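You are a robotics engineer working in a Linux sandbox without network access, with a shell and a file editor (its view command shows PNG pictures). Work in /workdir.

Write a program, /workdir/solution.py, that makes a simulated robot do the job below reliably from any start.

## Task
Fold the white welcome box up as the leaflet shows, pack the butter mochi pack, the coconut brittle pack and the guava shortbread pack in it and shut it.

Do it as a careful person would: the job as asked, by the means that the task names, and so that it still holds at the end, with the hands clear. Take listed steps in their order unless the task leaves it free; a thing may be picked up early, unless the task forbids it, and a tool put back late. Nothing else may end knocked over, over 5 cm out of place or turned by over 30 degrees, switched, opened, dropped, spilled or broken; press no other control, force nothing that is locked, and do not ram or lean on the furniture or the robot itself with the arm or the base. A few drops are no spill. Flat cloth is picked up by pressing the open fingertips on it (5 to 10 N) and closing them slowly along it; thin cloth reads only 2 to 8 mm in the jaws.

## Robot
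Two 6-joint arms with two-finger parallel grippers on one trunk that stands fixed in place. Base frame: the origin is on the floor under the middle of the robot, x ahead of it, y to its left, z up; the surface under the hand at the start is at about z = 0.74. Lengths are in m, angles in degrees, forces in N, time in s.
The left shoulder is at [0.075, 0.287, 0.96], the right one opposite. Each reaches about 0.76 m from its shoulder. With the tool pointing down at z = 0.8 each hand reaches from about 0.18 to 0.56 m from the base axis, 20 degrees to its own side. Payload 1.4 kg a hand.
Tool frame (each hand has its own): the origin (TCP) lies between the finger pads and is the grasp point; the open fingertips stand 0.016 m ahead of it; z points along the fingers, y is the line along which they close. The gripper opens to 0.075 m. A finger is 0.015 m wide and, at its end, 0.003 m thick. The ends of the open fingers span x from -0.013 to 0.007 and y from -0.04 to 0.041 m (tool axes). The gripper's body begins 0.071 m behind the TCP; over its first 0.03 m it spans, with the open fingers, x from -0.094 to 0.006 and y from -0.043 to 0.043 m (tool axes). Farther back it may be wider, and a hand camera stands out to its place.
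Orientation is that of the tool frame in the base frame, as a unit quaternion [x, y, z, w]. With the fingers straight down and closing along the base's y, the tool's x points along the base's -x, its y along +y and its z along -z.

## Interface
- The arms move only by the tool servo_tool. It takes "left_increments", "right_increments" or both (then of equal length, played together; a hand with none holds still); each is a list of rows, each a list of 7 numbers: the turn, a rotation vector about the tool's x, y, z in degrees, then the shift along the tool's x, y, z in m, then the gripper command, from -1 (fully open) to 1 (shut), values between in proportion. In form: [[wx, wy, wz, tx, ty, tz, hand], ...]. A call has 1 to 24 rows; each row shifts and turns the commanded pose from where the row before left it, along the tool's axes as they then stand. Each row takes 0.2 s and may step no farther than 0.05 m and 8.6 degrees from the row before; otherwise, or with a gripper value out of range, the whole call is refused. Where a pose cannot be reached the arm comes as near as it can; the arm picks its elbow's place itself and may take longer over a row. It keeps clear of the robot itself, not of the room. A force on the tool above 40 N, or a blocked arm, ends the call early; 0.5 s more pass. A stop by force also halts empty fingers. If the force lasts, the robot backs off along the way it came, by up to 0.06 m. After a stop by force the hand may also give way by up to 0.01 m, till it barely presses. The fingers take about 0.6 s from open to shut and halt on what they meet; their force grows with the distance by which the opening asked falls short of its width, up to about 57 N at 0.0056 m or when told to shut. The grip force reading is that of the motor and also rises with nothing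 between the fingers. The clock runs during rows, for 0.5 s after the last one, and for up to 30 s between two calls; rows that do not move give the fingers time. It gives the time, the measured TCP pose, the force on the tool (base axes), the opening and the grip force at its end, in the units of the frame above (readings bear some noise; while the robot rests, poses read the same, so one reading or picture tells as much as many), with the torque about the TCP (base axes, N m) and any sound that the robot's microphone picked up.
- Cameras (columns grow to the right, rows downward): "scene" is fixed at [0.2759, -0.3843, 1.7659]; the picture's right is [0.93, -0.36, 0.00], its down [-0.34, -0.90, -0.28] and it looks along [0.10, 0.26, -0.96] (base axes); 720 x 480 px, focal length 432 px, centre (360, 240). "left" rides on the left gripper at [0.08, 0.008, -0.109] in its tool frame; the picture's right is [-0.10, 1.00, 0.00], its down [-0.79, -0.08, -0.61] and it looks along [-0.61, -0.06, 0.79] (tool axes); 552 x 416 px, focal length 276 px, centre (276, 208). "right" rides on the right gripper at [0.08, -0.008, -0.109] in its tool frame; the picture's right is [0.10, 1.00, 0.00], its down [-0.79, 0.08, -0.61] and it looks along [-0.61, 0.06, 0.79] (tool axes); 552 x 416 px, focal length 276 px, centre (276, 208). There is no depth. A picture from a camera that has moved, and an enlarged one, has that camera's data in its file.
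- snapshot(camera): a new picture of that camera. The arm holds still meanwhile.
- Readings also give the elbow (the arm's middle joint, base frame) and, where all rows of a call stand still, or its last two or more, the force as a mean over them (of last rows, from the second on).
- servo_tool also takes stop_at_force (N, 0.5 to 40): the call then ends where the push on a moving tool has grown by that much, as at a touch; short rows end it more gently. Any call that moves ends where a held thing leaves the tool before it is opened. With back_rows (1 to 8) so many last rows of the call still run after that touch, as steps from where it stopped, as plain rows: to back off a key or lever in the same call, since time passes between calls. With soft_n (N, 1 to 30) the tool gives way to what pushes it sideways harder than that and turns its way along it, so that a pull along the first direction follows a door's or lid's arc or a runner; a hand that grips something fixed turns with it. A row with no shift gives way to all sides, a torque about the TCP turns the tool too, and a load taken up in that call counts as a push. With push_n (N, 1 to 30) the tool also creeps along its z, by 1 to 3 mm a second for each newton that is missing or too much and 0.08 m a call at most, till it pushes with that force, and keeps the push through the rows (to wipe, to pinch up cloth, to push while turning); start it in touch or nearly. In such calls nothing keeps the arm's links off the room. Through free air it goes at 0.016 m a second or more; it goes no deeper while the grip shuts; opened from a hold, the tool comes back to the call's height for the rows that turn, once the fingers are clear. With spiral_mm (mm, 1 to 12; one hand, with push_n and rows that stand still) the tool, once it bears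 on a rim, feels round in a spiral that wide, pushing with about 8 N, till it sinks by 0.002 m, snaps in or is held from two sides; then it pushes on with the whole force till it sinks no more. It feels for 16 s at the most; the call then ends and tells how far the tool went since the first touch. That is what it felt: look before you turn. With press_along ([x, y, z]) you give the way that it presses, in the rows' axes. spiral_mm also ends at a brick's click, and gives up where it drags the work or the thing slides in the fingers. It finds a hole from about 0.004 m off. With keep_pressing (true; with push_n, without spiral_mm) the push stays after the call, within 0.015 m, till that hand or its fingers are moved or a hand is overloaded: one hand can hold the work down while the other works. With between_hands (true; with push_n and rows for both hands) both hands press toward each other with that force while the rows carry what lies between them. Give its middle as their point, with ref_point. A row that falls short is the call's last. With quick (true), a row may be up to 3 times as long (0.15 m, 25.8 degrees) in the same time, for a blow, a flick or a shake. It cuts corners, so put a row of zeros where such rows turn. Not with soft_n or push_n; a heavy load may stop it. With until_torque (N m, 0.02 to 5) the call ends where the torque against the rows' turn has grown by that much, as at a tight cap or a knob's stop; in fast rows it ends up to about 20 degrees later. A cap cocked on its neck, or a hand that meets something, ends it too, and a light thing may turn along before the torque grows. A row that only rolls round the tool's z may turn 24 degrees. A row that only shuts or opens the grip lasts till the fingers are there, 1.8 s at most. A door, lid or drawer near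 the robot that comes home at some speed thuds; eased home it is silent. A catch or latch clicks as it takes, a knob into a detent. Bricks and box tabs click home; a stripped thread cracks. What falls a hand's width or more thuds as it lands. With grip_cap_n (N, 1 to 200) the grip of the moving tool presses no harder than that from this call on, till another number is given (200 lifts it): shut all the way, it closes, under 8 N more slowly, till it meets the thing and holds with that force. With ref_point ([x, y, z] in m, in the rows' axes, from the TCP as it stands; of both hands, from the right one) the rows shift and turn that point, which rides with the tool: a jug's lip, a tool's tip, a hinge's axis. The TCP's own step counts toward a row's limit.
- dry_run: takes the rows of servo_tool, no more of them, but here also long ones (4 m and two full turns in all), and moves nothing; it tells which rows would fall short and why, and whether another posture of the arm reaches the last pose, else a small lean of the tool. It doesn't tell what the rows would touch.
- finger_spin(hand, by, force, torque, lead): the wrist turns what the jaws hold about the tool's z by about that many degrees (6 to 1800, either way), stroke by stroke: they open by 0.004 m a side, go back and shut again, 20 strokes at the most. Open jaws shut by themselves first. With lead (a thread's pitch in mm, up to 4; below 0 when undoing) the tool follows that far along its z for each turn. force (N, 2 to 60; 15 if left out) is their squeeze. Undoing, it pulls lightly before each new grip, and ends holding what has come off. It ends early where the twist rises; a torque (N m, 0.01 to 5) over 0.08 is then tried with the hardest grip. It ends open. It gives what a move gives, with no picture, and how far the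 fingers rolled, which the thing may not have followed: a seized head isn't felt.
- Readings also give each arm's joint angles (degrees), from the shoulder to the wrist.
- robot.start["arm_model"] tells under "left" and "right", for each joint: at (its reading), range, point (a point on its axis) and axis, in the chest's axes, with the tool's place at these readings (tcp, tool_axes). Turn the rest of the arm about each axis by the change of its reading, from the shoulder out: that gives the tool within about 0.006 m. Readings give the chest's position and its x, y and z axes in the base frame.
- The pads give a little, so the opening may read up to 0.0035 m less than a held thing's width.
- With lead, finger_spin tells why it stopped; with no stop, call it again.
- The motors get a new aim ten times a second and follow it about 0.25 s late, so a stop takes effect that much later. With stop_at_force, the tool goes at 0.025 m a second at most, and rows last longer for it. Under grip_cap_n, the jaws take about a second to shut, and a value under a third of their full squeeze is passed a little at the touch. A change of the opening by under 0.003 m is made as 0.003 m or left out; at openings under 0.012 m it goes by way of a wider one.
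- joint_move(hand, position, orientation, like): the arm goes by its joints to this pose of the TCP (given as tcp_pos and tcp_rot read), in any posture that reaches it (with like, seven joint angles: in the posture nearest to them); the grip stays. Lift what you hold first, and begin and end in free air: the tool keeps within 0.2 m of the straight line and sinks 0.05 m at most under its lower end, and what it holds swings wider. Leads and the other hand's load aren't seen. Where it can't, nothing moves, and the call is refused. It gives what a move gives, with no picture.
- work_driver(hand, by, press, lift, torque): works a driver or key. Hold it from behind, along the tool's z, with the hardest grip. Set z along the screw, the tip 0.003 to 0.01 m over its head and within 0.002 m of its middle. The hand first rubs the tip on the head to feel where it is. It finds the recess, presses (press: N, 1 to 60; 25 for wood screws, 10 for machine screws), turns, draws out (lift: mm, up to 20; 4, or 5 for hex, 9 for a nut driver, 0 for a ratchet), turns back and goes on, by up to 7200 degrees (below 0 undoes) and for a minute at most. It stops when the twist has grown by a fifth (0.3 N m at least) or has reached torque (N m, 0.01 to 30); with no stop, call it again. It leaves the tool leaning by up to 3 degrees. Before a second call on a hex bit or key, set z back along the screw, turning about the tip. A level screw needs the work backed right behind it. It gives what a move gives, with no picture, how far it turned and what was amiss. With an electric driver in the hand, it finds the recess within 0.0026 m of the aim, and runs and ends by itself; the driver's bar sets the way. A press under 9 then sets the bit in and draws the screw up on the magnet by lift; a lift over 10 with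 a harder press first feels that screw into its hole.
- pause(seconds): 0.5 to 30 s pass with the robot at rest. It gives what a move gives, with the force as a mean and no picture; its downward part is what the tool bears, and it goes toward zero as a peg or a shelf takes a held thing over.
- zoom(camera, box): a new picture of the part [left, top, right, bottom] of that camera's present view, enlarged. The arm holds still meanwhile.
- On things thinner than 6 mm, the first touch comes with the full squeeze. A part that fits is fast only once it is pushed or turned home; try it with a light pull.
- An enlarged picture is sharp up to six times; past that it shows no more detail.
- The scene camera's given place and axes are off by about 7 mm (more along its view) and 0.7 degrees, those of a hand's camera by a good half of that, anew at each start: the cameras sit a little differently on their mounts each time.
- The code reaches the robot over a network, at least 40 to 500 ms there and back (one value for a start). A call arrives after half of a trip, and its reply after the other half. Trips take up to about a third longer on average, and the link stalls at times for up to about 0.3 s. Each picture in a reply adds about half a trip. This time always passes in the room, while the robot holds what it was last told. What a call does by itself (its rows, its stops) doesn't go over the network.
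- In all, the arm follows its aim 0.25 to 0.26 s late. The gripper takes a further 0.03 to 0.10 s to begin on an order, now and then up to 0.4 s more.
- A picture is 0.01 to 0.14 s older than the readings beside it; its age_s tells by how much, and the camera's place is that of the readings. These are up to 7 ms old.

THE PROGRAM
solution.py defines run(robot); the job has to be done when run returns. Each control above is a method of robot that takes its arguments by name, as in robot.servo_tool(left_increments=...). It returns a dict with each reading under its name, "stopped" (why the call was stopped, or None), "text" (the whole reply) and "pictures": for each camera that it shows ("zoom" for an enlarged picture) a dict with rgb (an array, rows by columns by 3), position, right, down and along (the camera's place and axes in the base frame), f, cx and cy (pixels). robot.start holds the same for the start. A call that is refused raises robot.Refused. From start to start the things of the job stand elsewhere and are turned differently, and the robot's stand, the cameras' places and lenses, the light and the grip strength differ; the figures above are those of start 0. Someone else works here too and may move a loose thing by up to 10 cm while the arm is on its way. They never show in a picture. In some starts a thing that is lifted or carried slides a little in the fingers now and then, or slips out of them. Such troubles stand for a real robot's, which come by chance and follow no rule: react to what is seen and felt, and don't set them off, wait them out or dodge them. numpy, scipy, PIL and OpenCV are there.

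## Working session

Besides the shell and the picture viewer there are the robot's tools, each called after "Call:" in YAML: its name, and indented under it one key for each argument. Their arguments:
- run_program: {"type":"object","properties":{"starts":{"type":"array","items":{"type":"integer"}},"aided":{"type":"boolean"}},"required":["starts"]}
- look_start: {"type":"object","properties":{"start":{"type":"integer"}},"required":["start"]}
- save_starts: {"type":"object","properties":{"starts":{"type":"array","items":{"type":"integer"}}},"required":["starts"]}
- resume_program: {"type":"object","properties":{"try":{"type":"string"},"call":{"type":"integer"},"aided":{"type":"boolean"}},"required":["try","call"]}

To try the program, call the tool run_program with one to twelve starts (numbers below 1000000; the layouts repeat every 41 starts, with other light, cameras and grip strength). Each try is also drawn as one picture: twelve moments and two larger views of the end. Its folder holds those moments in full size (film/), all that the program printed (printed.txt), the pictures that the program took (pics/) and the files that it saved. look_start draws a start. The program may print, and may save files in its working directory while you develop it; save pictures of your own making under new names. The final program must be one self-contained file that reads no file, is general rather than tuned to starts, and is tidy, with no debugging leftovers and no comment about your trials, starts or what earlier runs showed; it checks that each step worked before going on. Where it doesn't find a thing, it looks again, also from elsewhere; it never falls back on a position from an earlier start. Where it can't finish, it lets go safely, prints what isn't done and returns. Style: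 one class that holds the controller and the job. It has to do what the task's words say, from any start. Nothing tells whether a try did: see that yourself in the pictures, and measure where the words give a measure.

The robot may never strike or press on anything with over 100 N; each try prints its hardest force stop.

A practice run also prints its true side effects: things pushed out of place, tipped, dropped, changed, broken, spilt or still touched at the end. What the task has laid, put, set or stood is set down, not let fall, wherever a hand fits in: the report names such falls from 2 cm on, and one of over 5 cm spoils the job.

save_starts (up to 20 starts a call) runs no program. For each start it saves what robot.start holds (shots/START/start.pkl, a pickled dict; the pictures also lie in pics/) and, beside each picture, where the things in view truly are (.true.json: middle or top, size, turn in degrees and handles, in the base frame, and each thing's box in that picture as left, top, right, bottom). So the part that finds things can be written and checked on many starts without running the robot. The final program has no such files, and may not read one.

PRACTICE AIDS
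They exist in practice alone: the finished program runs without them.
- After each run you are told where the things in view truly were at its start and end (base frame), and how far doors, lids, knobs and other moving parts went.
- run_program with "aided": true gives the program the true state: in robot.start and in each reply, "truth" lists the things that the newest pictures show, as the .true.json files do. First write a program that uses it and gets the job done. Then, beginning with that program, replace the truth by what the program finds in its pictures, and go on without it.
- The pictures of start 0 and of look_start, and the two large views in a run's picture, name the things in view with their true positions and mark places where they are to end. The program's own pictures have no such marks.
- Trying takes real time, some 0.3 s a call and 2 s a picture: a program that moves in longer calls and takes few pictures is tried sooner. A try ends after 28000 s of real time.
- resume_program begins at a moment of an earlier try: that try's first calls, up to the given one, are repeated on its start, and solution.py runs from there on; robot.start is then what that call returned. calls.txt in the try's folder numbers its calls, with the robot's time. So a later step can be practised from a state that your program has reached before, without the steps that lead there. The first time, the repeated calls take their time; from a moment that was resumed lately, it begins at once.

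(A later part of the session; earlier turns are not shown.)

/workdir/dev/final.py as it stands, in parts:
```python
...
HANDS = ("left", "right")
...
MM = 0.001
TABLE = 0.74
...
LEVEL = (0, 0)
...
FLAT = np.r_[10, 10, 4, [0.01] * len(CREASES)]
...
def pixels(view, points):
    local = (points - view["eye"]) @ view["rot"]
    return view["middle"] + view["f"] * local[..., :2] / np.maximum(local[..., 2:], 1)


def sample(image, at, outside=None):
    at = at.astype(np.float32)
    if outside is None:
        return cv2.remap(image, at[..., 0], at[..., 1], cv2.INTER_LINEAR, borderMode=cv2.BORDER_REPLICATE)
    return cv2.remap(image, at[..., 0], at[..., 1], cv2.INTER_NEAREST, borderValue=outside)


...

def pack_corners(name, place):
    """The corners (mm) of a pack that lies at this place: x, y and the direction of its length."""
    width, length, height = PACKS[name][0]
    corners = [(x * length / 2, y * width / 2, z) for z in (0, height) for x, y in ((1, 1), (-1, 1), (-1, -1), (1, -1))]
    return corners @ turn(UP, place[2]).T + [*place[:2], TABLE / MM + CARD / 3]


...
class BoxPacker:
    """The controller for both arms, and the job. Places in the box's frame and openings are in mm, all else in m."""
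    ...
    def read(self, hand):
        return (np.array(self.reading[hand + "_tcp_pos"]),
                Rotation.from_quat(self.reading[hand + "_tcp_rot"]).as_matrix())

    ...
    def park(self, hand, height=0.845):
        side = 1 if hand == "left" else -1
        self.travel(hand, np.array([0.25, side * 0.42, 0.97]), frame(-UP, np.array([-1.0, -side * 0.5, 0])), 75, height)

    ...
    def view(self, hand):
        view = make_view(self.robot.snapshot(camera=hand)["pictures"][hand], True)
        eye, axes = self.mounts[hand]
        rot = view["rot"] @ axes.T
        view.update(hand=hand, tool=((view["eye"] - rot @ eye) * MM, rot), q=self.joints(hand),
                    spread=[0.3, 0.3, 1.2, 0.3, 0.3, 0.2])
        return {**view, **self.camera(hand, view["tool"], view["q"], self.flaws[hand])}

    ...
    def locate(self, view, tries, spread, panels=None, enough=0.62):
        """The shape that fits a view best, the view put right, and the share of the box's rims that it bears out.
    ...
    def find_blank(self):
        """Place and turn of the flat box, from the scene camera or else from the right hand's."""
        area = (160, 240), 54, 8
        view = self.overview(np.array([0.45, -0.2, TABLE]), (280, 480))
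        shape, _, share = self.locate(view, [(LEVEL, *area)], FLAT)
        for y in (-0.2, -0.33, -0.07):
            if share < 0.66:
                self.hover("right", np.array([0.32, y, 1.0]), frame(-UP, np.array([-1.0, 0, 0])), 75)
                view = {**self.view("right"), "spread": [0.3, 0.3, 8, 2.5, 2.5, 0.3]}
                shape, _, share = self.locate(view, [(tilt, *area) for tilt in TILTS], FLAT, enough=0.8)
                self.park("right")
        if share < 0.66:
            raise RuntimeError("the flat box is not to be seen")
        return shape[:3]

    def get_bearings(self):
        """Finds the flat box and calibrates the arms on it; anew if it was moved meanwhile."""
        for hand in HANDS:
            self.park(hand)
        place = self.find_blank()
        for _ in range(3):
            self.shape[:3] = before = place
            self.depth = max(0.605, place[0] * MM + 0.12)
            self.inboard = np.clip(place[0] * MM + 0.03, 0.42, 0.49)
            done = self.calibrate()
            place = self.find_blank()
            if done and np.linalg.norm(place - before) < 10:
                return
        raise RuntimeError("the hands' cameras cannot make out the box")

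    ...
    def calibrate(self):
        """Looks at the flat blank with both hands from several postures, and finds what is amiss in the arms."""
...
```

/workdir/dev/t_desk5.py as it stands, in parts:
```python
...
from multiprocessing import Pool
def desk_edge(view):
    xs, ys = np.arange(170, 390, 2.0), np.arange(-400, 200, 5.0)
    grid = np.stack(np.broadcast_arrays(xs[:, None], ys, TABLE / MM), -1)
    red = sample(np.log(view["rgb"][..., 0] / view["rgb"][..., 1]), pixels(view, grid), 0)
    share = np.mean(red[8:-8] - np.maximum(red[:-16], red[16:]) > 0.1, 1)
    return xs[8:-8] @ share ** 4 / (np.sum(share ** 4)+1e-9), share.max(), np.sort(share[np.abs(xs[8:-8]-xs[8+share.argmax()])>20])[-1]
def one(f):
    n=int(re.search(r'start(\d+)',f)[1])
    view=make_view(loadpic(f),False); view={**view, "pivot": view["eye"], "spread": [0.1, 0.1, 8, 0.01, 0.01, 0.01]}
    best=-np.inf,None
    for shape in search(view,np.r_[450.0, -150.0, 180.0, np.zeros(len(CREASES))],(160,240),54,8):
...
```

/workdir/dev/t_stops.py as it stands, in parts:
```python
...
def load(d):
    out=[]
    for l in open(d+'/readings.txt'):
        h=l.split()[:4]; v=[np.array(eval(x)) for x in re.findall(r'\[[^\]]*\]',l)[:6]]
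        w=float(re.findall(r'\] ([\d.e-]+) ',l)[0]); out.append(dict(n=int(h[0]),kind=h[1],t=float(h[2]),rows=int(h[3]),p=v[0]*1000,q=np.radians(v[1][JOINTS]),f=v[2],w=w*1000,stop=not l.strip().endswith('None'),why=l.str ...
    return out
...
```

```bash
cd /workdir/dev; cp arms.py arms_v13.py; cp eyes.py eyes_v13.py; cp box.py box_v13.py
python - <<'E'
a=open('arms.py').read()
a=a.replace('''        """Place and turn of the flat box, from the scene camera or else from the right hand's."""
''','''        """Place and turn of the flat box, from the scene camera or else from the right hand's.

        Also gives how far behind the desk's front edge its middle lies, or at least must lie if the edge is hidden."""
''')
a=a.replace('''        shape, _, share = self.locate(view, [(LEVEL, *area)], FLAT)
''','''        shape, seen, share = self.locate(view, [(LEVEL, *area)], FLAT)
        first, edge = shape[:2], desk_edge(seen)
''')
a=a.replace('''            raise RuntimeError("the flat box is not to be seen")
        return shape[:3]
''','''            raise RuntimeError("the flat box is not to be seen")
        return shape[:3], first[0] - edge if edge and np.linalg.norm(shape[:2] - first) < 40 else 135
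''')
a=a.replace('''        """Finds the flat box and calibrates the arms on it; anew if it was moved meanwhile."""
        for hand in HANDS:
            self.park(hand)
        place = self.find_blank()
''','''        """Finds the flat box and calibrates the arms on it; anew if it was moved meanwhile.

        Its near side is to be folded just so far inboard that a finger finds the desk, clear of the things behind."""
        for hand in HANDS:
            self.park(hand)
        place, _ = self.find_blank()
''')
a=a.replace('''            self.inboard = np.clip(place[0] * MM + 0.03, 0.42, 0.49)
            done = self.calibrate()
            place = self.find_blank()
''','''            done = self.calibrate()
            place, margin = self.find_blank()
            self.inboard = np.clip((self.shape[0] - margin + 165) * MM, 0.42, 0.49)
''')
open('arms.py','w').write(a)
e=open('eyes.py').read()
e=e.replace('''def pack_corners(name, place):''','''def desk_edge(view):
    """The x (mm) of the brown band along the desk's front edge, or None if the view does not show it."""
    xs, ys = np.arange(170, 390, 2.0), np.arange(-400, 200, 5.0)
    grid = np.stack(np.broadcast_arrays(xs[:, None], ys, TABLE / MM), -1)
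    red = sample(np.log(view["rgb"][..., 0] / view["rgb"][..., 1]), pixels(view, grid), 0)
    share = np.mean(red[8:-8] - np.maximum(red[:-16], red[16:]) > 0.1, 1)
    return np.average(xs[8:-8], weights=share ** 4) if share.max() > 0.3 else None


def pack_corners(name, place):''',1)
open('eyes.py','w').write(e)
E
python build.py && python t_lint.py final.py; diff final_v13.py final.py
cat > t_bear.py <<'E'
import sys,glob,pickle,json,cv2,numpy as np
sys.path.insert(0,'/workdir/dev')
import final as F
def loadpic(f):
    p=json.load(open(f[:-4]+'.json')); p['rgb']=cv2.imread(f)[...,::-1]; return p
st=pickle.load(open('/workdir/shots/0/start.pkl','rb'))
for run in ('122_start150','121_start123','121_start129'):
    class R:
        start=st
        def zoom(s,**k): return {'pictures':{'zoom':loadpic('/workdir/runs/%s/pics/004_zoom.png'%run)}}
    j=F.BoxPacker(R()); j.park=lambda *a:None; j.calibrate=lambda:True
    j.get_bearings(); print(run,j.shape[:3].round(),j.inboard)
E
time python t_bear.py
```

```text
1731 lines; long: []
unused globals {'hull_lines', 'run'}
unused methods {'__init__', 'work'}
unknown attrs set()
unused attrs set()
unused in search {'score'}
352a353,361
> def desk_edge(view):
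>     """The x (mm) of the brown band along the desk's front edge, or None if the view does not show it."""
>     xs, ys = np.arange(170, 390, 2.0), np.arange(-400, 200, 5.0)
>     grid = np.stack(np.broadcast_arrays(xs[:, None], ys, TABLE / MM), -1)
>     red = sample(np.log(view["rgb"][..., 0] / view["rgb"][..., 1]), pixels(view, grid), 0)
>     share = np.mean(red[8:-8] - np.maximum(red[:-16], red[16:]) > 0.1, 1)
>     return np.average(xs[8:-8], weights=share ** 4) if share.max() > 0.3 else None
> 
> 
779c788,790
<         """Place and turn of the flat box, from the scene camera or else from the right hand's."""
---
>         """Place and turn of the flat box, from the scene camera or else from the right hand's.
> 
>         Also gives how far behind the desk's front edge its middle lies, or at least must lie if the edge is hidden."""
782c793,794
<         shape, _, share = self.locate(view, [(LEVEL, *area)], FLAT)
---
>         shape, seen, share = self.locate(view, [(LEVEL, *area)], FLAT)
>         first, edge = shape[:2], desk_edge(seen)
791c803
<         return shape[:3]
---
>         return shape[:3], first[0] - edge if edge and np.linalg.norm(shape[:2] - first) < 40 else 135
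794c806,808
<         """Finds the flat box and calibrates the arms on it; anew if it was moved meanwhile."""
---
>         """Finds the flat box and calibrates the arms on it; anew if it was moved meanwhile.
> 
>         Its near side is to be folded just so far inboard that a finger finds the desk, clear of the things behind."""
797c811
<         place = self.find_blank()
---
>         place, _ = self.find_blank()
801d814
<             self.inboard = np.clip(place[0] * MM + 0.03, 0.42, 0.49)
803c816,817
<             place = self.find_blank()
---
>             place, margin = self.find_blank()
>             self.inboard = np.clip((self.shape[0] - margin + 165) * MM, 0.42, 0.49)
122_start150 [ 441. -313.  152.] 0.43336625318617794
121_start123 [ 499. -206.  170.] 0.48635008155885234
121_start129 [ 383. -156.  162.] 0.42
real	0m12.219s
user	0m11.916s
sys	0m0.456s
```

```bash
cd /workdir; cp dev/final.py dev/final_v14.py; cp dev/final.py solution.py; python -c "import ast;ast.parse(open('solution.py').read())"
```

```text
(no output)
```

Call:
run_program:
  starts: [130,131,132,133,134,135,136,137,191,139,140,141]

```text
start 130: the program ran to its end; ended at 2103 s after 1402 calls; force stops 0; side effects: none; picture: runs/127_start130/film.png
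truly, at the start (base frame, m): white welcome box middle [0.433, -0.182, 0.741], turned -157.0 degrees; butter mochi pack middle [0.389, 0.157, 0.751], turned 85.0 degrees; white welcome box inside top [0.433, -0.183, 0.743], turned -157.0 degrees; coconut brittle pack middle [0.534, 0.199, 0.749], turned -95.0 degrees; guava shortbread pack middle [0.563, 0.099, 0.75], turned 105.0 degrees; white welcome box right front ear middle [0.285, -0.116, 0.741], turned to -0.0 degrees (shut 90.0, open 0.0); white welcome box right side middle [0.331, -0.225, 0.741], turned to 0.0 degrees (shut 90.0, open 0.0); white welcome box front wall middle [0.388, -0.075, 0.741], turned to -0.0 degrees (shut 90.0, open 0.0); white welcome box wall top middle [0.377, -0.05, 0.741], turned to -0.0 degrees (shut 90.0, open 0.0); white welcome box inner wall middle [0.367, -0.025, 0.741], turned to 0.0 degrees (shut 90.0, open 0.0); white welcome box right back ear middle [0.376, -0.331, 0.741], turned to 0.0 degrees (shut 90.0, open 0.0); white welcome box back wall middle [0.478, -0.288, 0.741], turned to -0.0 degrees (shut 90.0, open 0.0); white welcome box left front ear middle [0.489, -0.03, 0.741], turned to -0.0 degrees (shut 90.0, open 0.0); white welcome box left side middle [0.535, -0.139, 0.741], turned to 0.0 degrees (shut 90.0, open 0.0); white welcome box right lid wing middle [0.429, -0.432, 0.741], turned to 0.0 degrees (shut 90.0, open 0.0); white welcome box left back ear middle [0.579, -0.245, 0.741], turned to 0.0 degrees (shut 90.0, open 0.0)
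truly, at the end (base frame, m): white welcome box middle [0.449, -0.078, 0.741], turned -180.0 degrees; butter mochi pack middle [0.452, -0.033, 0.754], turned 90.0 degrees; white welcome box inside top [0.449, -0.08, 0.743], turned -180.0 degrees; coconut brittle pack middle [0.451, -0.077, 0.752], turned -90.0 degrees; guava shortbread pack middle [0.449, -0.13, 0.753], turned 91.0 degrees; white welcome box right back ear middle [0.389, -0.167, 0.766], turned to 89.4 degrees (shut 90.0, open 0.0); white welcome box back wall middle [0.449, -0.171, 0.766], turned to 87.3 degrees (shut 90.0, open 0.0); red syrup bottle middle [0.56, -0.615, 0.803], turned -94.0 degrees; white welcome box right lid wing middle [0.369, -0.082, 0.772], turned to 97.9 degrees (shut 90.0, open 0.0); white welcome box left back ear middle [0.508, -0.166, 0.765], turned to 89.4 degrees (shut 90.0, open 0.0); white welcome box right side middle [0.362, -0.078, 0.766], turned to 89.8 degrees (shut 90.0, open 0.0); white welcome box lid middle [0.449, -0.085, 0.791], turned to 91.9 degrees (shut 90.0, open 0.0); blue syrup bottle middle [0.56, -0.697, 0.803], turned -87.0 degrees
truly, parts that move: white welcome box right front ear turns from 90 (shut) to 0 (open) degrees: -0 at the start, -77.6 to 158.9 on the way, 89.6 at the end; white welcome box right side turns from 90 (shut) to 0 (open) degrees: 0 at the start, 0 to 160.6 on the way, 89.8 at the end; white welcome box front wall turns from 90 (shut) to 0 (open) degrees: -0 at the start, -0 to 90.8 on the way, 89.4 at the end; white welcome box wall top turns from 90 (shut) to 0 (open) degrees: -0 at the start, -0 to 97.7 on the way, 92.3 at the end; white welcome box inner wall turns from 90 (shut) to 0 (open) degrees: 0 at the start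, 0 to 109.8 on the way, 86.9 at the end; white welcome box right back ear turns from 90 (shut) to 0 (open) degrees: 0 at the start, -77.6 to 155.3 on the way, 89.4 at the end; white welcome box back wall turns from 90 (shut) to 0 (open) degrees: -0 at the start, -0.6 to 90.6 on the way, 87.3 at the end; white welcome box left front ear turns from 90 (shut) to 0 (open) degrees: -0 at the start, -78.9 to 162.8 on the way, 89.6 at the end
The box is folded, packed and shut.

start 131: the program ran to its end; ended at 2439 s after 1559 calls; force stops 2, the hardest at 40 N; side effects: none; picture: runs/127_start131/film.png
truly, at the start (base frame, m): white welcome box middle [0.493, -0.238, 0.741], turned 167.0 degrees; butter mochi pack middle [0.378, 0.078, 0.751], turned -99.0 degrees; white welcome box inside top [0.493, -0.24, 0.743], turned 167.0 degrees; coconut brittle pack middle [0.573, 0.08, 0.749], turned 113.0 degrees; guava shortbread pack middle [0.356, -0.004, 0.75], turned -105.0 degrees; white welcome box right side middle [0.385, -0.212, 0.741], turned to 0.0 degrees (shut 90.0, open 0.0); white welcome box right back ear middle [0.359, -0.324, 0.741], turned to 0.0 degrees (shut 90.0, open 0.0); white welcome box right front ear middle [0.413, -0.098, 0.741], turned to -0.0 degrees (shut 90.0, open 0.0); white welcome box back wall middle [0.466, -0.351, 0.741], turned to -0.0 degrees (shut 90.0, open 0.0); white welcome box right lid wing middle [0.342, -0.438, 0.741], turned to 0.0 degrees (shut 90.0, open 0.0); white welcome box front wall middle [0.52, -0.125, 0.741], turned to -0.0 degrees (shut 90.0, open 0.0); white welcome box wall top middle [0.526, -0.099, 0.741], turned to -0.0 degrees (shut 90.0, open 0.0); white welcome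 box lid middle [0.44, -0.458, 0.741], turned to 0.0 degrees (shut 90.0, open 0.0); white welcome box inner wall middle [0.533, -0.073, 0.741], turned to 0.0 degrees (shut 90.0, open 0.0); white welcome box left side middle [0.601, -0.264, 0.741], turned to 0.0 degrees (shut 90.0, open 0.0); white welcome box left back ear middle [0.574, -0.376, 0.741], turned to 0.0 degrees (shut 90.0, open 0.0)
truly, at the end (base frame, m): white welcome box middle [0.441, -0.12, 0.741], turned 178.0 degrees; butter mochi pack middle [0.445, -0.078, 0.754], turned -91.0 degrees; white welcome box inside top [0.441, -0.121, 0.743], turned 178.0 degrees; coconut brittle pack middle [0.444, -0.12, 0.752], turned 89.0 degrees; guava shortbread pack middle [0.439, -0.171, 0.753], turned -91.0 degrees; white welcome box right back ear middle [0.379, -0.206, 0.765], turned to 89.5 degrees (shut 90.0, open 0.0); white welcome box back wall middle [0.438, -0.212, 0.766], turned to 87.5 degrees (shut 90.0, open 0.0); white welcome box right lid wing middle [0.361, -0.121, 0.768], turned to 97.5 degrees (shut 90.0, open 0.0); white welcome box right side middle [0.355, -0.117, 0.766], turned to 90.9 degrees (shut 90.0, open 0.0); white welcome box left back ear middle [0.497, -0.21, 0.765], turned to 89.4 degrees (shut 90.0, open 0.0); white welcome box lid middle [0.44, -0.127, 0.787], turned to 94.4 degrees (shut 90.0, open 0.0)
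truly, parts that move: white welcome box right side turns from 90 (shut) to 0 (open) degrees: 0 at the start, 0 to 160.7 on the way, 90.9 at the end; white welcome box right back ear turns from 90 (shut) to 0 (open) degrees: 0 at the start, -78.2 to 158.1 on the way, 89.5 at the end; white welcome box right front ear turns from 90 (shut) to 0 (open) degrees: -0 at the start, -78.2 to 153.8 on the way, 89.6 at the end; white welcome box back wall turns from 90 (shut) to 0 (open) degrees: -0 at the start, -0.3 to 90.5 on the way, 87.5 at the end; white welcome box right lid wing turns from 90 (shut) to 0 (open) degrees: 0 at the start, 0 to 168.9 on the way, 97.5 at the end; white welcome box front wall turns from 90 (shut) to 0 (open) degrees: -0 at the start, -0 to 91 on the way, 89.4 at the end; white welcome box wall top turns from 90 (shut) to 0 (open) degrees: -0 at the start, -0.1 to 98.1 on the way, 92.3 at the end; white welcome box lid turns from 90 (shut) to 0 (open) degrees: 0 at the start, -1.5 to 94.4 on the way, 94.4 at the end
The box is folded, packed and shut.

start 132: the program ran to its end; ended at 2151 s after 1443 calls; force stops 1, the hardest at 40 N; side effects: none; picture: runs/127_start132/film.png
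truly, at the start (base frame, m): white welcome box middle [0.467, -0.248, 0.741], turned 146.0 degrees; butter mochi pack middle [0.394, 0.123, 0.751], turned -70.0 degrees; white welcome box inside top [0.466, -0.249, 0.743], turned 146.0 degrees; coconut brittle pack middle [0.563, 0.129, 0.749], turned -93.0 degrees; guava shortbread pack middle [0.549, 0.024, 0.75], turned -109.0 degrees; white welcome box right side middle [0.375, -0.186, 0.741], turned to 0.0 degrees (shut 90.0, open 0.0); white welcome box right back ear middle [0.311, -0.283, 0.741], turned to 0.0 degrees (shut 90.0, open 0.0); white welcome box right front ear middle [0.44, -0.089, 0.741], turned to -0.0 degrees (shut 90.0, open 0.0); white welcome box back wall middle [0.403, -0.344, 0.741], turned to -0.0 degrees (shut 90.0, open 0.0); white welcome box right lid wing middle [0.256, -0.383, 0.741], turned to 0.0 degrees (shut 90.0, open 0.0); white welcome box front wall middle [0.531, -0.151, 0.741], turned to -0.0 degrees (shut 90.0, open 0.0); white welcome box wall top middle [0.546, -0.128, 0.741], turned to -0.0 degrees (shut 90.0, open 0.0); white welcome box lid middle [0.342, -0.436, 0.741], turned to 0.0 degrees (shut 90.0, open 0.0); white welcome box inner wall middle [0.561, -0.106, 0.741], turned to 0.0 degrees (shut 90.0, open 0.0); white welcome box left side middle [0.559, -0.309, 0.741], turned to 0.0 degrees (shut 90.0, open 0.0); white welcome box left back ear middle [0.495, -0.405, 0.741], turned to 0.0 degrees (shut 90.0, open 0.0)
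truly, at the end (base frame, m): white welcome box middle [0.438, -0.13, 0.741], turned 178.0 degrees; butter mochi pack middle [0.436, -0.085, 0.754], turned -91.0 degrees; white welcome box inside top [0.438, -0.132, 0.743], turned 178.0 degrees; coconut brittle pack middle [0.437, -0.129, 0.752], turned -92.0 degrees; guava shortbread pack middle [0.436, -0.18, 0.753], turned -92.0 degrees; white welcome box right back ear middle [0.376, -0.216, 0.765], turned to 89.4 degrees (shut 90.0, open 0.0); white welcome box back wall middle [0.435, -0.222, 0.766], turned to 87.5 degrees (shut 90.0, open 0.0); white welcome box right lid wing middle [0.358, -0.132, 0.767], turned to 97.4 degrees (shut 90.0, open 0.0); white welcome box right side middle [0.352, -0.127, 0.766], turned to 90.1 degrees (shut 90.0, open 0.0); white welcome box left back ear middle [0.494, -0.22, 0.765], turned to 89.4 degrees (shut 90.0, open 0.0); white welcome box lid middle [0.438, -0.137, 0.786], turned to 94.6 degrees (shut 90.0, open 0.0); red syrup bottle middle [0.56, -0.665, 0.803], turned -94.0 degrees; white welcome box left lid wing middle [0.518, -0.137, 0.767], turned to 97.2 degrees (shut 90.0, open 0.0)
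truly, parts that move: white welcome box right side turns from 90 (shut) to 0 (open) degrees: 0 at the start, 0 to 160.9 on the way, 90.1 at the end; white welcome box right back ear turns from 90 (shut) to 0 (open) degrees: 0 at the start, -78.6 to 161 on the way, 89.4 at the end; white welcome box right front ear turns from 90 (shut) to 0 (open) degrees: -0 at the start, -78.6 to 155.1 on the way, 89.6 at the end; white welcome box back wall turns from 90 (shut) to 0 (open) degrees: -0 at the start, -0.3 to 90.5 on the way, 87.5 at the end; white welcome box right lid wing turns from 90 (shut) to 0 (open) degrees: 0 at the start, 0 to 168.2 on the way, 97.4 at the end; white welcome box front wall turns from 90 (shut) to 0 (open) degrees: -0 at the start, -0 to 91.3 on the way, 89.4 at the end; white welcome box wall top turns from 90 (shut) to 0 (open) degrees: -0 at the start, -0.1 to 97.3 on the way, 93.7 at the end; white welcome box lid turns from 90 (shut) to 0 (open) degrees: 0 at the start, -1.6 to 94.6 on the way, 94.6 at the end
The box is folded, packed and shut.

start 133: the program ran to its end; ended at 2489 s after 1606 calls; force stops 0; side effects: none; picture: runs/127_start133/film.png
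truly, at the start (base frame, m): white welcome box middle [0.466, -0.078, 0.741], turned -154.0 degrees; butter mochi pack middle [0.423, 0.197, 0.751], turned 60.0 degrees; white welcome box inside top [0.467, -0.079, 0.743], turned -154.0 degrees; coconut brittle pack middle [0.564, 0.231, 0.749], turned 102.0 degrees; guava shortbread pack middle [0.607, 0.129, 0.75], turned -85.0 degrees; white welcome box inner wall middle [0.392, 0.076, 0.741], turned to 0.0 degrees (shut 90.0, open 0.0); white welcome box wall top middle [0.404, 0.051, 0.741], turned to -0.0 degrees (shut 90.0, open 0.0); white welcome box front wall middle [0.416, 0.027, 0.741], turned to -0.0 degrees (shut 90.0, open 0.0); white welcome box right front ear middle [0.315, -0.02, 0.741], turned to -0.0 degrees (shut 90.0, open 0.0); white welcome box left front ear middle [0.514, 0.076, 0.741], turned to -0.0 degrees (shut 90.0, open 0.0); white welcome box right side middle [0.366, -0.126, 0.741], turned to 0.0 degrees (shut 90.0, open 0.0); white welcome box right back ear middle [0.416, -0.229, 0.741], turned to 0.0 degrees (shut 90.0, open 0.0); white welcome box left side middle [0.566, -0.03, 0.741], turned to 0.0 degrees (shut 90.0, open 0.0); white welcome box back wall middle [0.516, -0.182, 0.741], turned to -0.0 degrees (shut 90.0, open 0.0); white welcome box right lid wing middle [0.475, -0.328, 0.741], turned to 0.0 degrees (shut 90.0, open 0.0)
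truly, at the end (base frame, m): white welcome box middle [0.429, -0.059, 0.741], turned 180.0 degrees; butter mochi pack middle [0.428, -0.015, 0.754], turned 86.0 degrees; white welcome box inside top [0.429, -0.061, 0.743], turned 180.0 degrees; coconut brittle pack middle [0.423, -0.062, 0.752], turned 90.0 degrees; guava shortbread pack middle [0.431, -0.112, 0.753], turned -90.0 degrees; white welcome box right back ear middle [0.369, -0.147, 0.766], turned to 89.4 degrees (shut 90.0, open 0.0); white welcome box back wall middle [0.429, -0.152, 0.766], turned to 87.5 degrees (shut 90.0, open 0.0); white welcome box left back ear middle [0.488, -0.148, 0.765], turned to 89.4 degrees (shut 90.0, open 0.0); white welcome box right lid wing middle [0.35, -0.063, 0.77], turned to 98.4 degrees (shut 90.0, open 0.0); white welcome box right side middle [0.343, -0.058, 0.766], turned to 89.4 degrees (shut 90.0, open 0.0); red syrup bottle middle [0.61, -0.565, 0.803], turned -94.0 degrees; white welcome box lid middle [0.429, -0.066, 0.788], turned to 93.3 degrees (shut 90.0, open 0.0)
truly, parts that move: white welcome box inner wall turns from 90 (shut) to 0 (open) degrees: 0 at the start, 0 to 110 on the way, 86.9 at the end; white welcome box wall top turns from 90 (shut) to 0 (open) degrees: -0 at the start, -0 to 98.3 on the way, 92.3 at the end; white welcome box front wall turns from 90 (shut) to 0 (open) degrees: -0 at the start, -0 to 90.8 on the way, 89.4 at the end; white welcome box right front ear turns from 90 (shut) to 0 (open) degrees: -0 at the start, -78.9 to 160.3 on the way, 89.6 at the end; white welcome box left front ear turns from 90 (shut) to 0 (open) degrees: -0 at the start, -78.9 to 163.4 on the way, 89.6 at the end; white welcome box right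 side turns from 90 (shut) to 0 (open) degrees: 0 at the start, 0 to 161.3 on the way, 89.4 at the end; white welcome box right back ear turns from 90 (shut) to 0 (open) degrees: 0 at the start, -78.9 to 157.1 on the way, 89.4 at the end; white welcome box left side turns from 90 (shut) to 0 (open) degrees: 0 at the start, 0 to 161.5 on the way, 90.4 at the end
The box is folded, packed and shut.

start 134: the program ran to its end; ended at 2260 s after 1311 calls; force stops 0; side effects: none; picture: runs/127_start134/film.png
truly, at the start (base frame, m): white welcome box middle [0.452, -0.168, 0.741], turned 175.0 degrees; butter mochi pack middle [0.276, 0.094, 0.751], turned 176.0 degrees; white welcome box inside top [0.452, -0.17, 0.743], turned 175.0 degrees; coconut brittle pack middle [0.421, 0.2, 0.749], turned 88.0 degrees; guava shortbread pack middle [0.383, 0.111, 0.75], turned -101.0 degrees; white welcome box right front ear middle [0.351, -0.042, 0.741], turned to -0.0 degrees (shut 90.0, open 0.0); white welcome box right side middle [0.341, -0.16, 0.741], turned to 0.0 degrees (shut 90.0, open 0.0); white welcome box inner wall middle [0.465, 0.001, 0.741], turned to 0.0 degrees (shut 90.0, open 0.0); white welcome box wall top middle [0.463, -0.026, 0.741], turned to -0.0 degrees (shut 90.0, open 0.0); white welcome box front wall middle [0.461, -0.053, 0.741], turned to -0.0 degrees (shut 90.0, open 0.0); white welcome box right back ear middle [0.333, -0.274, 0.741], turned to 0.0 degrees (shut 90.0, open 0.0); white welcome box back wall middle [0.443, -0.284, 0.741], turned to -0.0 degrees (shut 90.0, open 0.0); white welcome box left front ear middle [0.571, -0.06, 0.741], turned to -0.0 degrees (shut 90.0, open 0.0); white welcome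 box right lid wing middle [0.333, -0.389, 0.741], turned to 0.0 degrees (shut 90.0, open 0.0); white welcome box left side middle [0.562, -0.177, 0.741], turned to 0.0 degrees (shut 90.0, open 0.0); white welcome box leaflet middle [0.704, 0.026, 0.873], turned -90.0 degrees
truly, at the end (base frame, m): white welcome box middle [0.455, -0.082, 0.741], turned -180.0 degrees; butter mochi pack middle [0.45, -0.036, 0.754], turned 90.0 degrees; white welcome box inside top [0.455, -0.084, 0.743], turned -180.0 degrees; coconut brittle pack middle [0.453, -0.082, 0.752], turned 90.0 degrees; guava shortbread pack middle [0.45, -0.132, 0.753], turned 90.0 degrees; white welcome box right back ear middle [0.395, -0.171, 0.766], turned to 89.4 degrees (shut 90.0, open 0.0); red syrup bottle middle [0.51, -0.615, 0.803], turned -94.0 degrees; white welcome box back wall middle [0.455, -0.175, 0.766], turned to 87.4 degrees (shut 90.0, open 0.0); blue syrup bottle middle [0.51, -0.697, 0.803], turned -87.0 degrees; white welcome box right lid wing middle [0.375, -0.086, 0.771], turned to 96.6 degrees (shut 90.0, open 0.0); white welcome box left back ear middle [0.514, -0.17, 0.765], turned to 89.4 degrees (shut 90.0, open 0.0); white welcome box right side middle [0.368, -0.082, 0.766], turned to 89.5 degrees (shut 90.0, open 0.0); white welcome box lid middle [0.455, -0.089, 0.789], turned to 92.6 degrees (shut 90.0, open 0.0)
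truly, parts that move: white welcome box right front ear turns from 90 (shut) to 0 (open) degrees: -0 at the start, -77.6 to 152 on the way, 89.6 at the end; white welcome box right side turns from 90 (shut) to 0 (open) degrees: 0 at the start, 0 to 160.5 on the way, 89.5 at the end; white welcome box inner wall turns from 90 (shut) to 0 (open) degrees: 0 at the start, 0 to 109.9 on the way, 86.7 at the end; white welcome box wall top turns from 90 (shut) to 0 (open) degrees: -0 at the start, -0 to 98.4 on the way, 92.4 at the end; white welcome box front wall turns from 90 (shut) to 0 (open) degrees: -0 at the start, -0 to 91 on the way, 89.4 at the end; white welcome box right back ear turns from 90 (shut) to 0 (open) degrees: 0 at the start, -77.6 to 159.9 on the way, 89.4 at the end; white welcome box back wall turns from 90 (shut) to 0 (open) degrees: -0 at the start, -0.6 to 90.6 on the way, 87.4 at the end; white welcome box left front ear turns from 90 (shut) to 0 (open) degrees: -0 at the start, -78.9 to 158.8 on the way, 89.6 at the end
The box is folded, packed and shut.

start 135: the program ran to its end; ended at 2302 s after 1521 calls; force stops 3, the hardest at 40 N; side effects: none; picture: runs/127_start135/film.png
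truly, at the start (base frame, m): white welcome box middle [0.466, -0.237, 0.741], turned 180.0 degrees; butter mochi pack middle [0.315, -0.006, 0.751], turned 147.0 degrees; white welcome box inside top [0.466, -0.239, 0.743], turned 180.0 degrees; coconut brittle pack middle [0.523, 0.09, 0.749], turned -98.0 degrees; guava shortbread pack middle [0.493, 0.006, 0.75], turned 94.0 degrees; white welcome box right side middle [0.355, -0.237, 0.741], turned to 0.0 degrees (shut 90.0, open 0.0); white welcome box right front ear middle [0.356, -0.12, 0.741], turned to -0.0 degrees (shut 90.0, open 0.0); white welcome box right back ear middle [0.355, -0.352, 0.741], turned to 0.0 degrees (shut 90.0, open 0.0); white welcome box front wall middle [0.466, -0.122, 0.741], turned to -0.0 degrees (shut 90.0, open 0.0); white welcome box wall top middle [0.466, -0.094, 0.741], turned to -0.0 degrees (shut 90.0, open 0.0); white welcome box back wall middle [0.465, -0.353, 0.741], turned to -0.0 degrees (shut 90.0, open 0.0); white welcome box inner wall middle [0.466, -0.067, 0.741], turned to 0.0 degrees (shut 90.0, open 0.0); white welcome box left side middle [0.576, -0.238, 0.741], turned to 0.0 degrees (shut 90.0, open 0.0); white welcome box right lid wing middle [0.364, -0.467, 0.741], turned to 0.0 degrees (shut 90.0, open 0.0); white welcome box left front ear middle [0.577, -0.12, 0.741], turned to -0.0 degrees (shut 90.0, open 0.0); white welcome box left back ear middle [0.576, -0.353, 0.741], turned to 0.0 degrees (shut 90.0, open 0.0)
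truly, at the end (base frame, m): white welcome box middle [0.437, -0.114, 0.741], turned 175.0 degrees; butter mochi pack middle [0.445, -0.073, 0.754], turned 85.0 degrees; white welcome box inside top [0.437, -0.116, 0.743], turned 175.0 degrees; coconut brittle pack middle [0.438, -0.115, 0.752], turned -96.0 degrees; guava shortbread pack middle [0.431, -0.165, 0.753], turned 86.0 degrees; white welcome box right back ear middle [0.369, -0.197, 0.766], turned to 89.4 degrees (shut 90.0, open 0.0); white welcome box back wall middle [0.428, -0.207, 0.766], turned to 87.5 degrees (shut 90.0, open 0.0); white welcome box left back ear middle [0.488, -0.208, 0.765], turned to 89.4 degrees (shut 90.0, open 0.0); white welcome box right lid wing middle [0.357, -0.111, 0.769], turned to 97.7 degrees (shut 90.0, open 0.0); white welcome box right side middle [0.351, -0.106, 0.766], turned to 89.9 degrees (shut 90.0, open 0.0); white welcome box lid middle [0.436, -0.121, 0.788], turned to 93.7 degrees (shut 90.0, open 0.0); red syrup bottle middle [0.51, -0.715, 0.803], turned -94.0 degrees
truly, parts that move: white welcome box right side turns from 90 (shut) to 0 (open) degrees: 0 at the start, 0 to 161.1 on the way, 89.9 at the end; white welcome box right front ear turns from 90 (shut) to 0 (open) degrees: -0 at the start, -78.9 to 149.8 on the way, 89.6 at the end; white welcome box right back ear turns from 90 (shut) to 0 (open) degrees: 0 at the start, -78.9 to 162.6 on the way, 89.4 at the end; white welcome box front wall turns from 90 (shut) to 0 (open) degrees: -0 at the start, -0 to 91.2 on the way, 89.4 at the end; white welcome box wall top turns from 90 (shut) to 0 (open) degrees: -0 at the start, -0.2 to 97.4 on the way, 92.9 at the end; white welcome box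 back wall turns from 90 (shut) to 0 (open) degrees: -0 at the start, -0.4 to 90.5 on the way, 87.5 at the end; white welcome box inner wall turns from 90 (shut) to 0 (open) degrees: 0 at the start, 0 to 109.9 on the way, 86.3 at the end; white welcome box left side turns from 90 (shut) to 0 (open) degrees: 0 at the start, 0 to 161.6 on the way, 90.2 at the end
The box is folded, packed and shut.

start 136: the program ran to its end; ended at 2373 s after 1433 calls; force stops 0; side effects: none; picture: runs/127_start136/film.png
truly, at the start (base frame, m): white welcome box middle [0.414, -0.212, 0.741], turned -153.0 degrees; butter mochi pack middle [0.355, 0.068, 0.751], turned 175.0 degrees; white welcome box inside top [0.415, -0.214, 0.743], turned -153.0 degrees; coconut brittle pack middle [0.461, 0.145, 0.749], turned -113.0 degrees; guava shortbread pack middle [0.495, 0.027, 0.75], turned -92.0 degrees; white welcome box right side middle [0.316, -0.263, 0.741], turned to 0.0 degrees (shut 90.0, open 0.0); white welcome box front wall middle [0.361, -0.109, 0.741], turned to -0.0 degrees (shut 90.0, open 0.0); white welcome box right front ear middle [0.262, -0.158, 0.741], turned to -0.0 degrees (shut 90.0, open 0.0); white welcome box wall top middle [0.349, -0.085, 0.741], turned to -0.0 degrees (shut 90.0, open 0.0); white welcome box inner wall middle [0.336, -0.061, 0.741], turned to 0.0 degrees (shut 90.0, open 0.0); white welcome box left side middle [0.513, -0.162, 0.741], turned to 0.0 degrees (shut 90.0, open 0.0); white welcome box left front ear middle [0.459, -0.057, 0.741], turned to -0.0 degrees (shut 90.0, open 0.0); white welcome box back wall middle [0.467, -0.315, 0.741], turned to -0.0 degrees (shut 90.0, open 0.0); white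 welcome box right back ear middle [0.368, -0.365, 0.741], turned to 0.0 degrees (shut 90.0, open 0.0); white welcome box left back ear middle [0.565, -0.265, 0.741], turned to 0.0 degrees (shut 90.0, open 0.0); white welcome box lid middle [0.517, -0.414, 0.741], turned to 0.0 degrees (shut 90.0, open 0.0)
truly, at the end (base frame, m): white welcome box middle [0.447, -0.089, 0.741], turned 179.0 degrees; butter mochi pack middle [0.443, -0.043, 0.754], turned 89.0 degrees; coconut brittle pack middle [0.446, -0.089, 0.752], turned -92.0 degrees; guava shortbread pack middle [0.441, -0.139, 0.753], turned -91.0 degrees; white welcome box right back ear middle [0.386, -0.176, 0.765], turned to 89.4 degrees (shut 90.0, open 0.0); white welcome box back wall middle [0.446, -0.181, 0.766], turned to 87.4 degrees (shut 90.0, open 0.0); white welcome box right lid wing middle [0.368, -0.091, 0.771], turned to 97.0 degrees (shut 90.0, open 0.0); white welcome box left back ear middle [0.505, -0.178, 0.765], turned to 89.4 degrees (shut 90.0, open 0.0); white welcome box right side middle [0.361, -0.087, 0.766], turned to 90.5 degrees (shut 90.0, open 0.0); white welcome box lid middle [0.447, -0.096, 0.79], turned to 92.3 degrees (shut 90.0, open 0.0); red syrup bottle middle [0.56, -0.665, 0.803], turned -94.0 degrees
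truly, parts that move: white welcome box right side turns from 90 (shut) to 0 (open) degrees: 0 at the start, 0 to 160.7 on the way, 90.5 at the end; white welcome box front wall turns from 90 (shut) to 0 (open) degrees: -0 at the start, -0 to 90.7 on the way, 89.4 at the end; white welcome box right front ear turns from 90 (shut) to 0 (open) degrees: -0 at the start, -78.2 to 154.8 on the way, 89.6 at the end; white welcome box wall top turns from 90 (shut) to 0 (open) degrees: -0 at the start, -0.1 to 97.6 on the way, 92.2 at the end; white welcome box inner wall turns from 90 (shut) to 0 (open) degrees: 0 at the start, 0 to 110.2 on the way, 87 at the end; white welcome box left side turns from 90 (shut) to 0 (open) degrees: 0 at the start, 0 to 161.6 on the way, 90.1 at the end; white welcome box left front ear turns from 90 (shut) to 0 (open) degrees: -0 at the start, -78.9 to 161.9 on the way, 89.6 at the end; white welcome box back wall turns from 90 (shut) to 0 (open) degrees: -0 at the start, -0.6 to 90.6 on the way, 87.4 at the end
The box is folded, packed and shut.

start 137: the program ran to its end; ended at 2002 s after 1343 calls; force stops 4, the hardest at 40 N; side effects: none; picture: runs/127_start137/film.png
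truly, at the start (base frame, m): white welcome box middle [0.492, -0.24, 0.741], turned 152.0 degrees; butter mochi pack middle [0.403, 0.119, 0.751], turned -93.0 degrees; white welcome box inside top [0.491, -0.241, 0.743], turned 152.0 degrees; coconut brittle pack middle [0.598, 0.014, 0.749], turned -116.0 degrees; guava shortbread pack middle [0.443, 0.018, 0.75], turned 117.0 degrees; white welcome box right side middle [0.395, -0.187, 0.741], turned to 0.0 degrees (shut 90.0, open 0.0); white welcome box right back ear middle [0.34, -0.288, 0.741], turned to 0.0 degrees (shut 90.0, open 0.0); white welcome box right front ear middle [0.451, -0.084, 0.741], turned to -0.0 degrees (shut 90.0, open 0.0); white welcome box back wall middle [0.437, -0.341, 0.741], turned to -0.0 degrees (shut 90.0, open 0.0); white welcome box right lid wing middle [0.295, -0.394, 0.741], turned to 0.0 degrees (shut 90.0, open 0.0); white welcome box front wall middle [0.547, -0.138, 0.741], turned to -0.0 degrees (shut 90.0, open 0.0); white welcome box wall top middle [0.56, -0.114, 0.741], turned to -0.0 degrees (shut 90.0, open 0.0); white welcome box lid middle [0.385, -0.439, 0.741], turned to 0.0 degrees (shut 90.0, open 0.0); white welcome box inner wall middle [0.573, -0.09, 0.741], turned to 0.0 degrees (shut 90.0, open 0.0); white welcome box left side middle [0.59, -0.292, 0.741], turned to 0.0 degrees (shut 90.0, open 0.0); white welcome box left back ear middle [0.535, -0.393, 0.741], turned to 0.0 degrees (shut 90.0, open 0.0)
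truly, at the end (base frame, m): white welcome box middle [0.447, -0.106, 0.741], turned -178.0 degrees; butter mochi pack middle [0.448, -0.063, 0.754], turned 92.0 degrees; coconut brittle pack middle [0.446, -0.105, 0.752], turned -88.0 degrees; guava shortbread pack middle [0.444, -0.154, 0.753], turned 92.0 degrees; white welcome box right back ear middle [0.391, -0.196, 0.766], turned to 89.4 degrees (shut 90.0, open 0.0); white welcome box back wall middle [0.45, -0.198, 0.766], turned to 87.4 degrees (shut 90.0, open 0.0); white welcome box right lid wing middle [0.368, -0.112, 0.771], turned to 97.9 degrees (shut 90.0, open 0.0); white welcome box right side middle [0.361, -0.108, 0.766], turned to 89.6 degrees (shut 90.0, open 0.0); white welcome box left back ear middle [0.509, -0.192, 0.765], turned to 89.4 degrees (shut 90.0, open 0.0); white welcome box lid middle [0.448, -0.113, 0.79], turned to 92.4 degrees (shut 90.0, open 0.0); white welcome box left lid wing middle [0.527, -0.107, 0.771], turned to 96.9 degrees (shut 90.0, open 0.0)
truly, parts that move: white welcome box right side turns from 90 (shut) to 0 (open) degrees: 0 at the start, 0 to 160.1 on the way, 89.6 at the end; white welcome box right back ear turns from 90 (shut) to 0 (open) degrees: 0 at the start, -76 to 157.2 on the way, 89.4 at the end; white welcome box right front ear turns from 90 (shut) to 0 (open) degrees: -0 at the start, -76.1 to 157.1 on the way, 89.6 at the end; white welcome box back wall turns from 90 (shut) to 0 (open) degrees: -0 at the start, -0.3 to 90.5 on the way, 87.4 at the end; white welcome box right lid wing turns from 90 (shut) to 0 (open) degrees: 0 at the start, 0 to 170.5 on the way, 97.9 at the end; white welcome box front wall turns from 90 (shut)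 to 0 (open) degrees: -0 at the start, -0 to 91.1 on the way, 89.4 at the end; white welcome box wall top turns from 90 (shut) to 0 (open) degrees: -0 at the start, -0 to 98.2 on the way, 93.7 at the end; white welcome box lid turns from 90 (shut) to 0 (open) degrees: 0 at the start, -0.8 to 92.8 on the way, 92.4 at the end
The box is folded, packed and shut.

start 191: the program ran to its end; ended at 2614 s after 1590 calls; force stops 2, the hardest at 45 N; side effects: none; picture: runs/127_start191/film.png
truly, at the start (base frame, m): white welcome box middle [0.449, -0.288, 0.741], turned 152.0 degrees; butter mochi pack middle [0.354, 0.005, 0.751], turned 140.0 degrees; white welcome box inside top [0.449, -0.29, 0.743], turned 152.0 degrees; coconut brittle pack middle [0.578, 0.085, 0.749], turned -103.0 degrees; guava shortbread pack middle [0.529, 0.008, 0.75], turned -89.0 degrees; white welcome box right back ear middle [0.298, -0.34, 0.741], turned to 0.0 degrees (shut 90.0, open 0.0); white welcome box right side middle [0.351, -0.237, 0.741], turned to 0.0 degrees (shut 90.0, open 0.0); white welcome box back wall middle [0.396, -0.391, 0.741], turned to -0.0 degrees (shut 90.0, open 0.0); white welcome box right lid wing middle [0.254, -0.445, 0.741], turned to 0.0 degrees (shut 90.0, open 0.0); white welcome box right front ear middle [0.406, -0.133, 0.741], turned to -0.0 degrees (shut 90.0, open 0.0); white welcome box lid middle [0.345, -0.489, 0.741], turned to 0.0 degrees (shut 90.0, open 0.0); white welcome box front wall middle [0.503, -0.186, 0.741], turned to -0.0 degrees (shut 90.0, open 0.0); white welcome box left back ear middle [0.494, -0.442, 0.741], turned to 0.0 degrees (shut 90.0, open 0.0); white welcome box left side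 middle [0.548, -0.339, 0.741], turned to 0.0 degrees (shut 90.0, open 0.0); white welcome box wall top middle [0.516, -0.161, 0.741], turned to -0.0 degrees (shut 90.0, open 0.0); white welcome box inner wall middle [0.528, -0.137, 0.741], turned to 0.0 degrees (shut 90.0, open 0.0)
truly, at the end (base frame, m): white welcome box middle [0.446, -0.165, 0.741], turned -178.0 degrees; butter mochi pack middle [0.439, -0.123, 0.754], turned 92.0 degrees; white welcome box inside top [0.446, -0.167, 0.743], turned -178.0 degrees; coconut brittle pack middle [0.44, -0.168, 0.752], turned -89.0 degrees; guava shortbread pack middle [0.441, -0.219, 0.753], turned -88.0 degrees; white welcome box right back ear middle [0.389, -0.255, 0.766], turned to 89.4 degrees (shut 90.0, open 0.0); white welcome box back wall middle [0.449, -0.258, 0.766], turned to 87.5 degrees (shut 90.0, open 0.0); white welcome box right lid wing middle [0.366, -0.172, 0.768], turned to 97.4 degrees (shut 90.0, open 0.0); white welcome box right side middle [0.359, -0.168, 0.766], turned to 89.5 degrees (shut 90.0, open 0.0); white welcome box lid middle [0.446, -0.172, 0.787], turned to 94.3 degrees (shut 90.0, open 0.0); white welcome box left back ear middle [0.508, -0.252, 0.765], turned to 89.4 degrees (shut 90.0, open 0.0); white welcome box left lid wing middle [0.525, -0.167, 0.768], turned to 98.2 degrees (shut 90.0, open 0.0); white welcome box right front ear middle [0.386, -0.078, 0.766], turned to 89.6 degrees (shut 90.0, open 0.0); white welcome box left side middle [0.532, -0.162, 0.766], turned to 90.3 degrees (shut 90.0, open 0.0); white welcome box wall top middle [0.443, -0.077, 0.789], turned to 93.0 degrees (shut 90.0, open 0.0); white welcome box lid flap middle [0.443, -0.085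, 0.764], turned to 85.4 degrees (shut 90.0, open 0.0)
truly, parts that move: white welcome box right back ear turns from 90 (shut) to 0 (open) degrees: 0 at the start, -75.6 to 160.8 on the way, 89.4 at the end; white welcome box right side turns from 90 (shut) to 0 (open) degrees: 0 at the start, 0 to 159.9 on the way, 89.5 at the end; white welcome box back wall turns from 90 (shut) to 0 (open) degrees: -0 at the start, -0.4 to 90.6 on the way, 87.5 at the end; white welcome box right lid wing turns from 90 (shut) to 0 (open) degrees: 0 at the start, 0 to 168.4 on the way, 97.4 at the end; white welcome box right front ear turns from 90 (shut) to 0 (open) degrees: -0 at the start, -75.6 to 154.4 on the way, 89.6 at the end; white welcome box lid turns from 90 (shut) to 0 (open) degrees: 0 at the start, -0.9 to 94.3 on the way, 94.3 at the end; white welcome box front wall turns from 90 (shut) to 0 (open) degrees: -0 at the start, -0 to 90.6 on the way, 89.4 at the end; white welcome box left back ear turns from 90 (shut) to 0 (open) degrees: 0 at the start, -77 to 156.8 on the way, 89.4 at the end
The box is folded, packed and shut.

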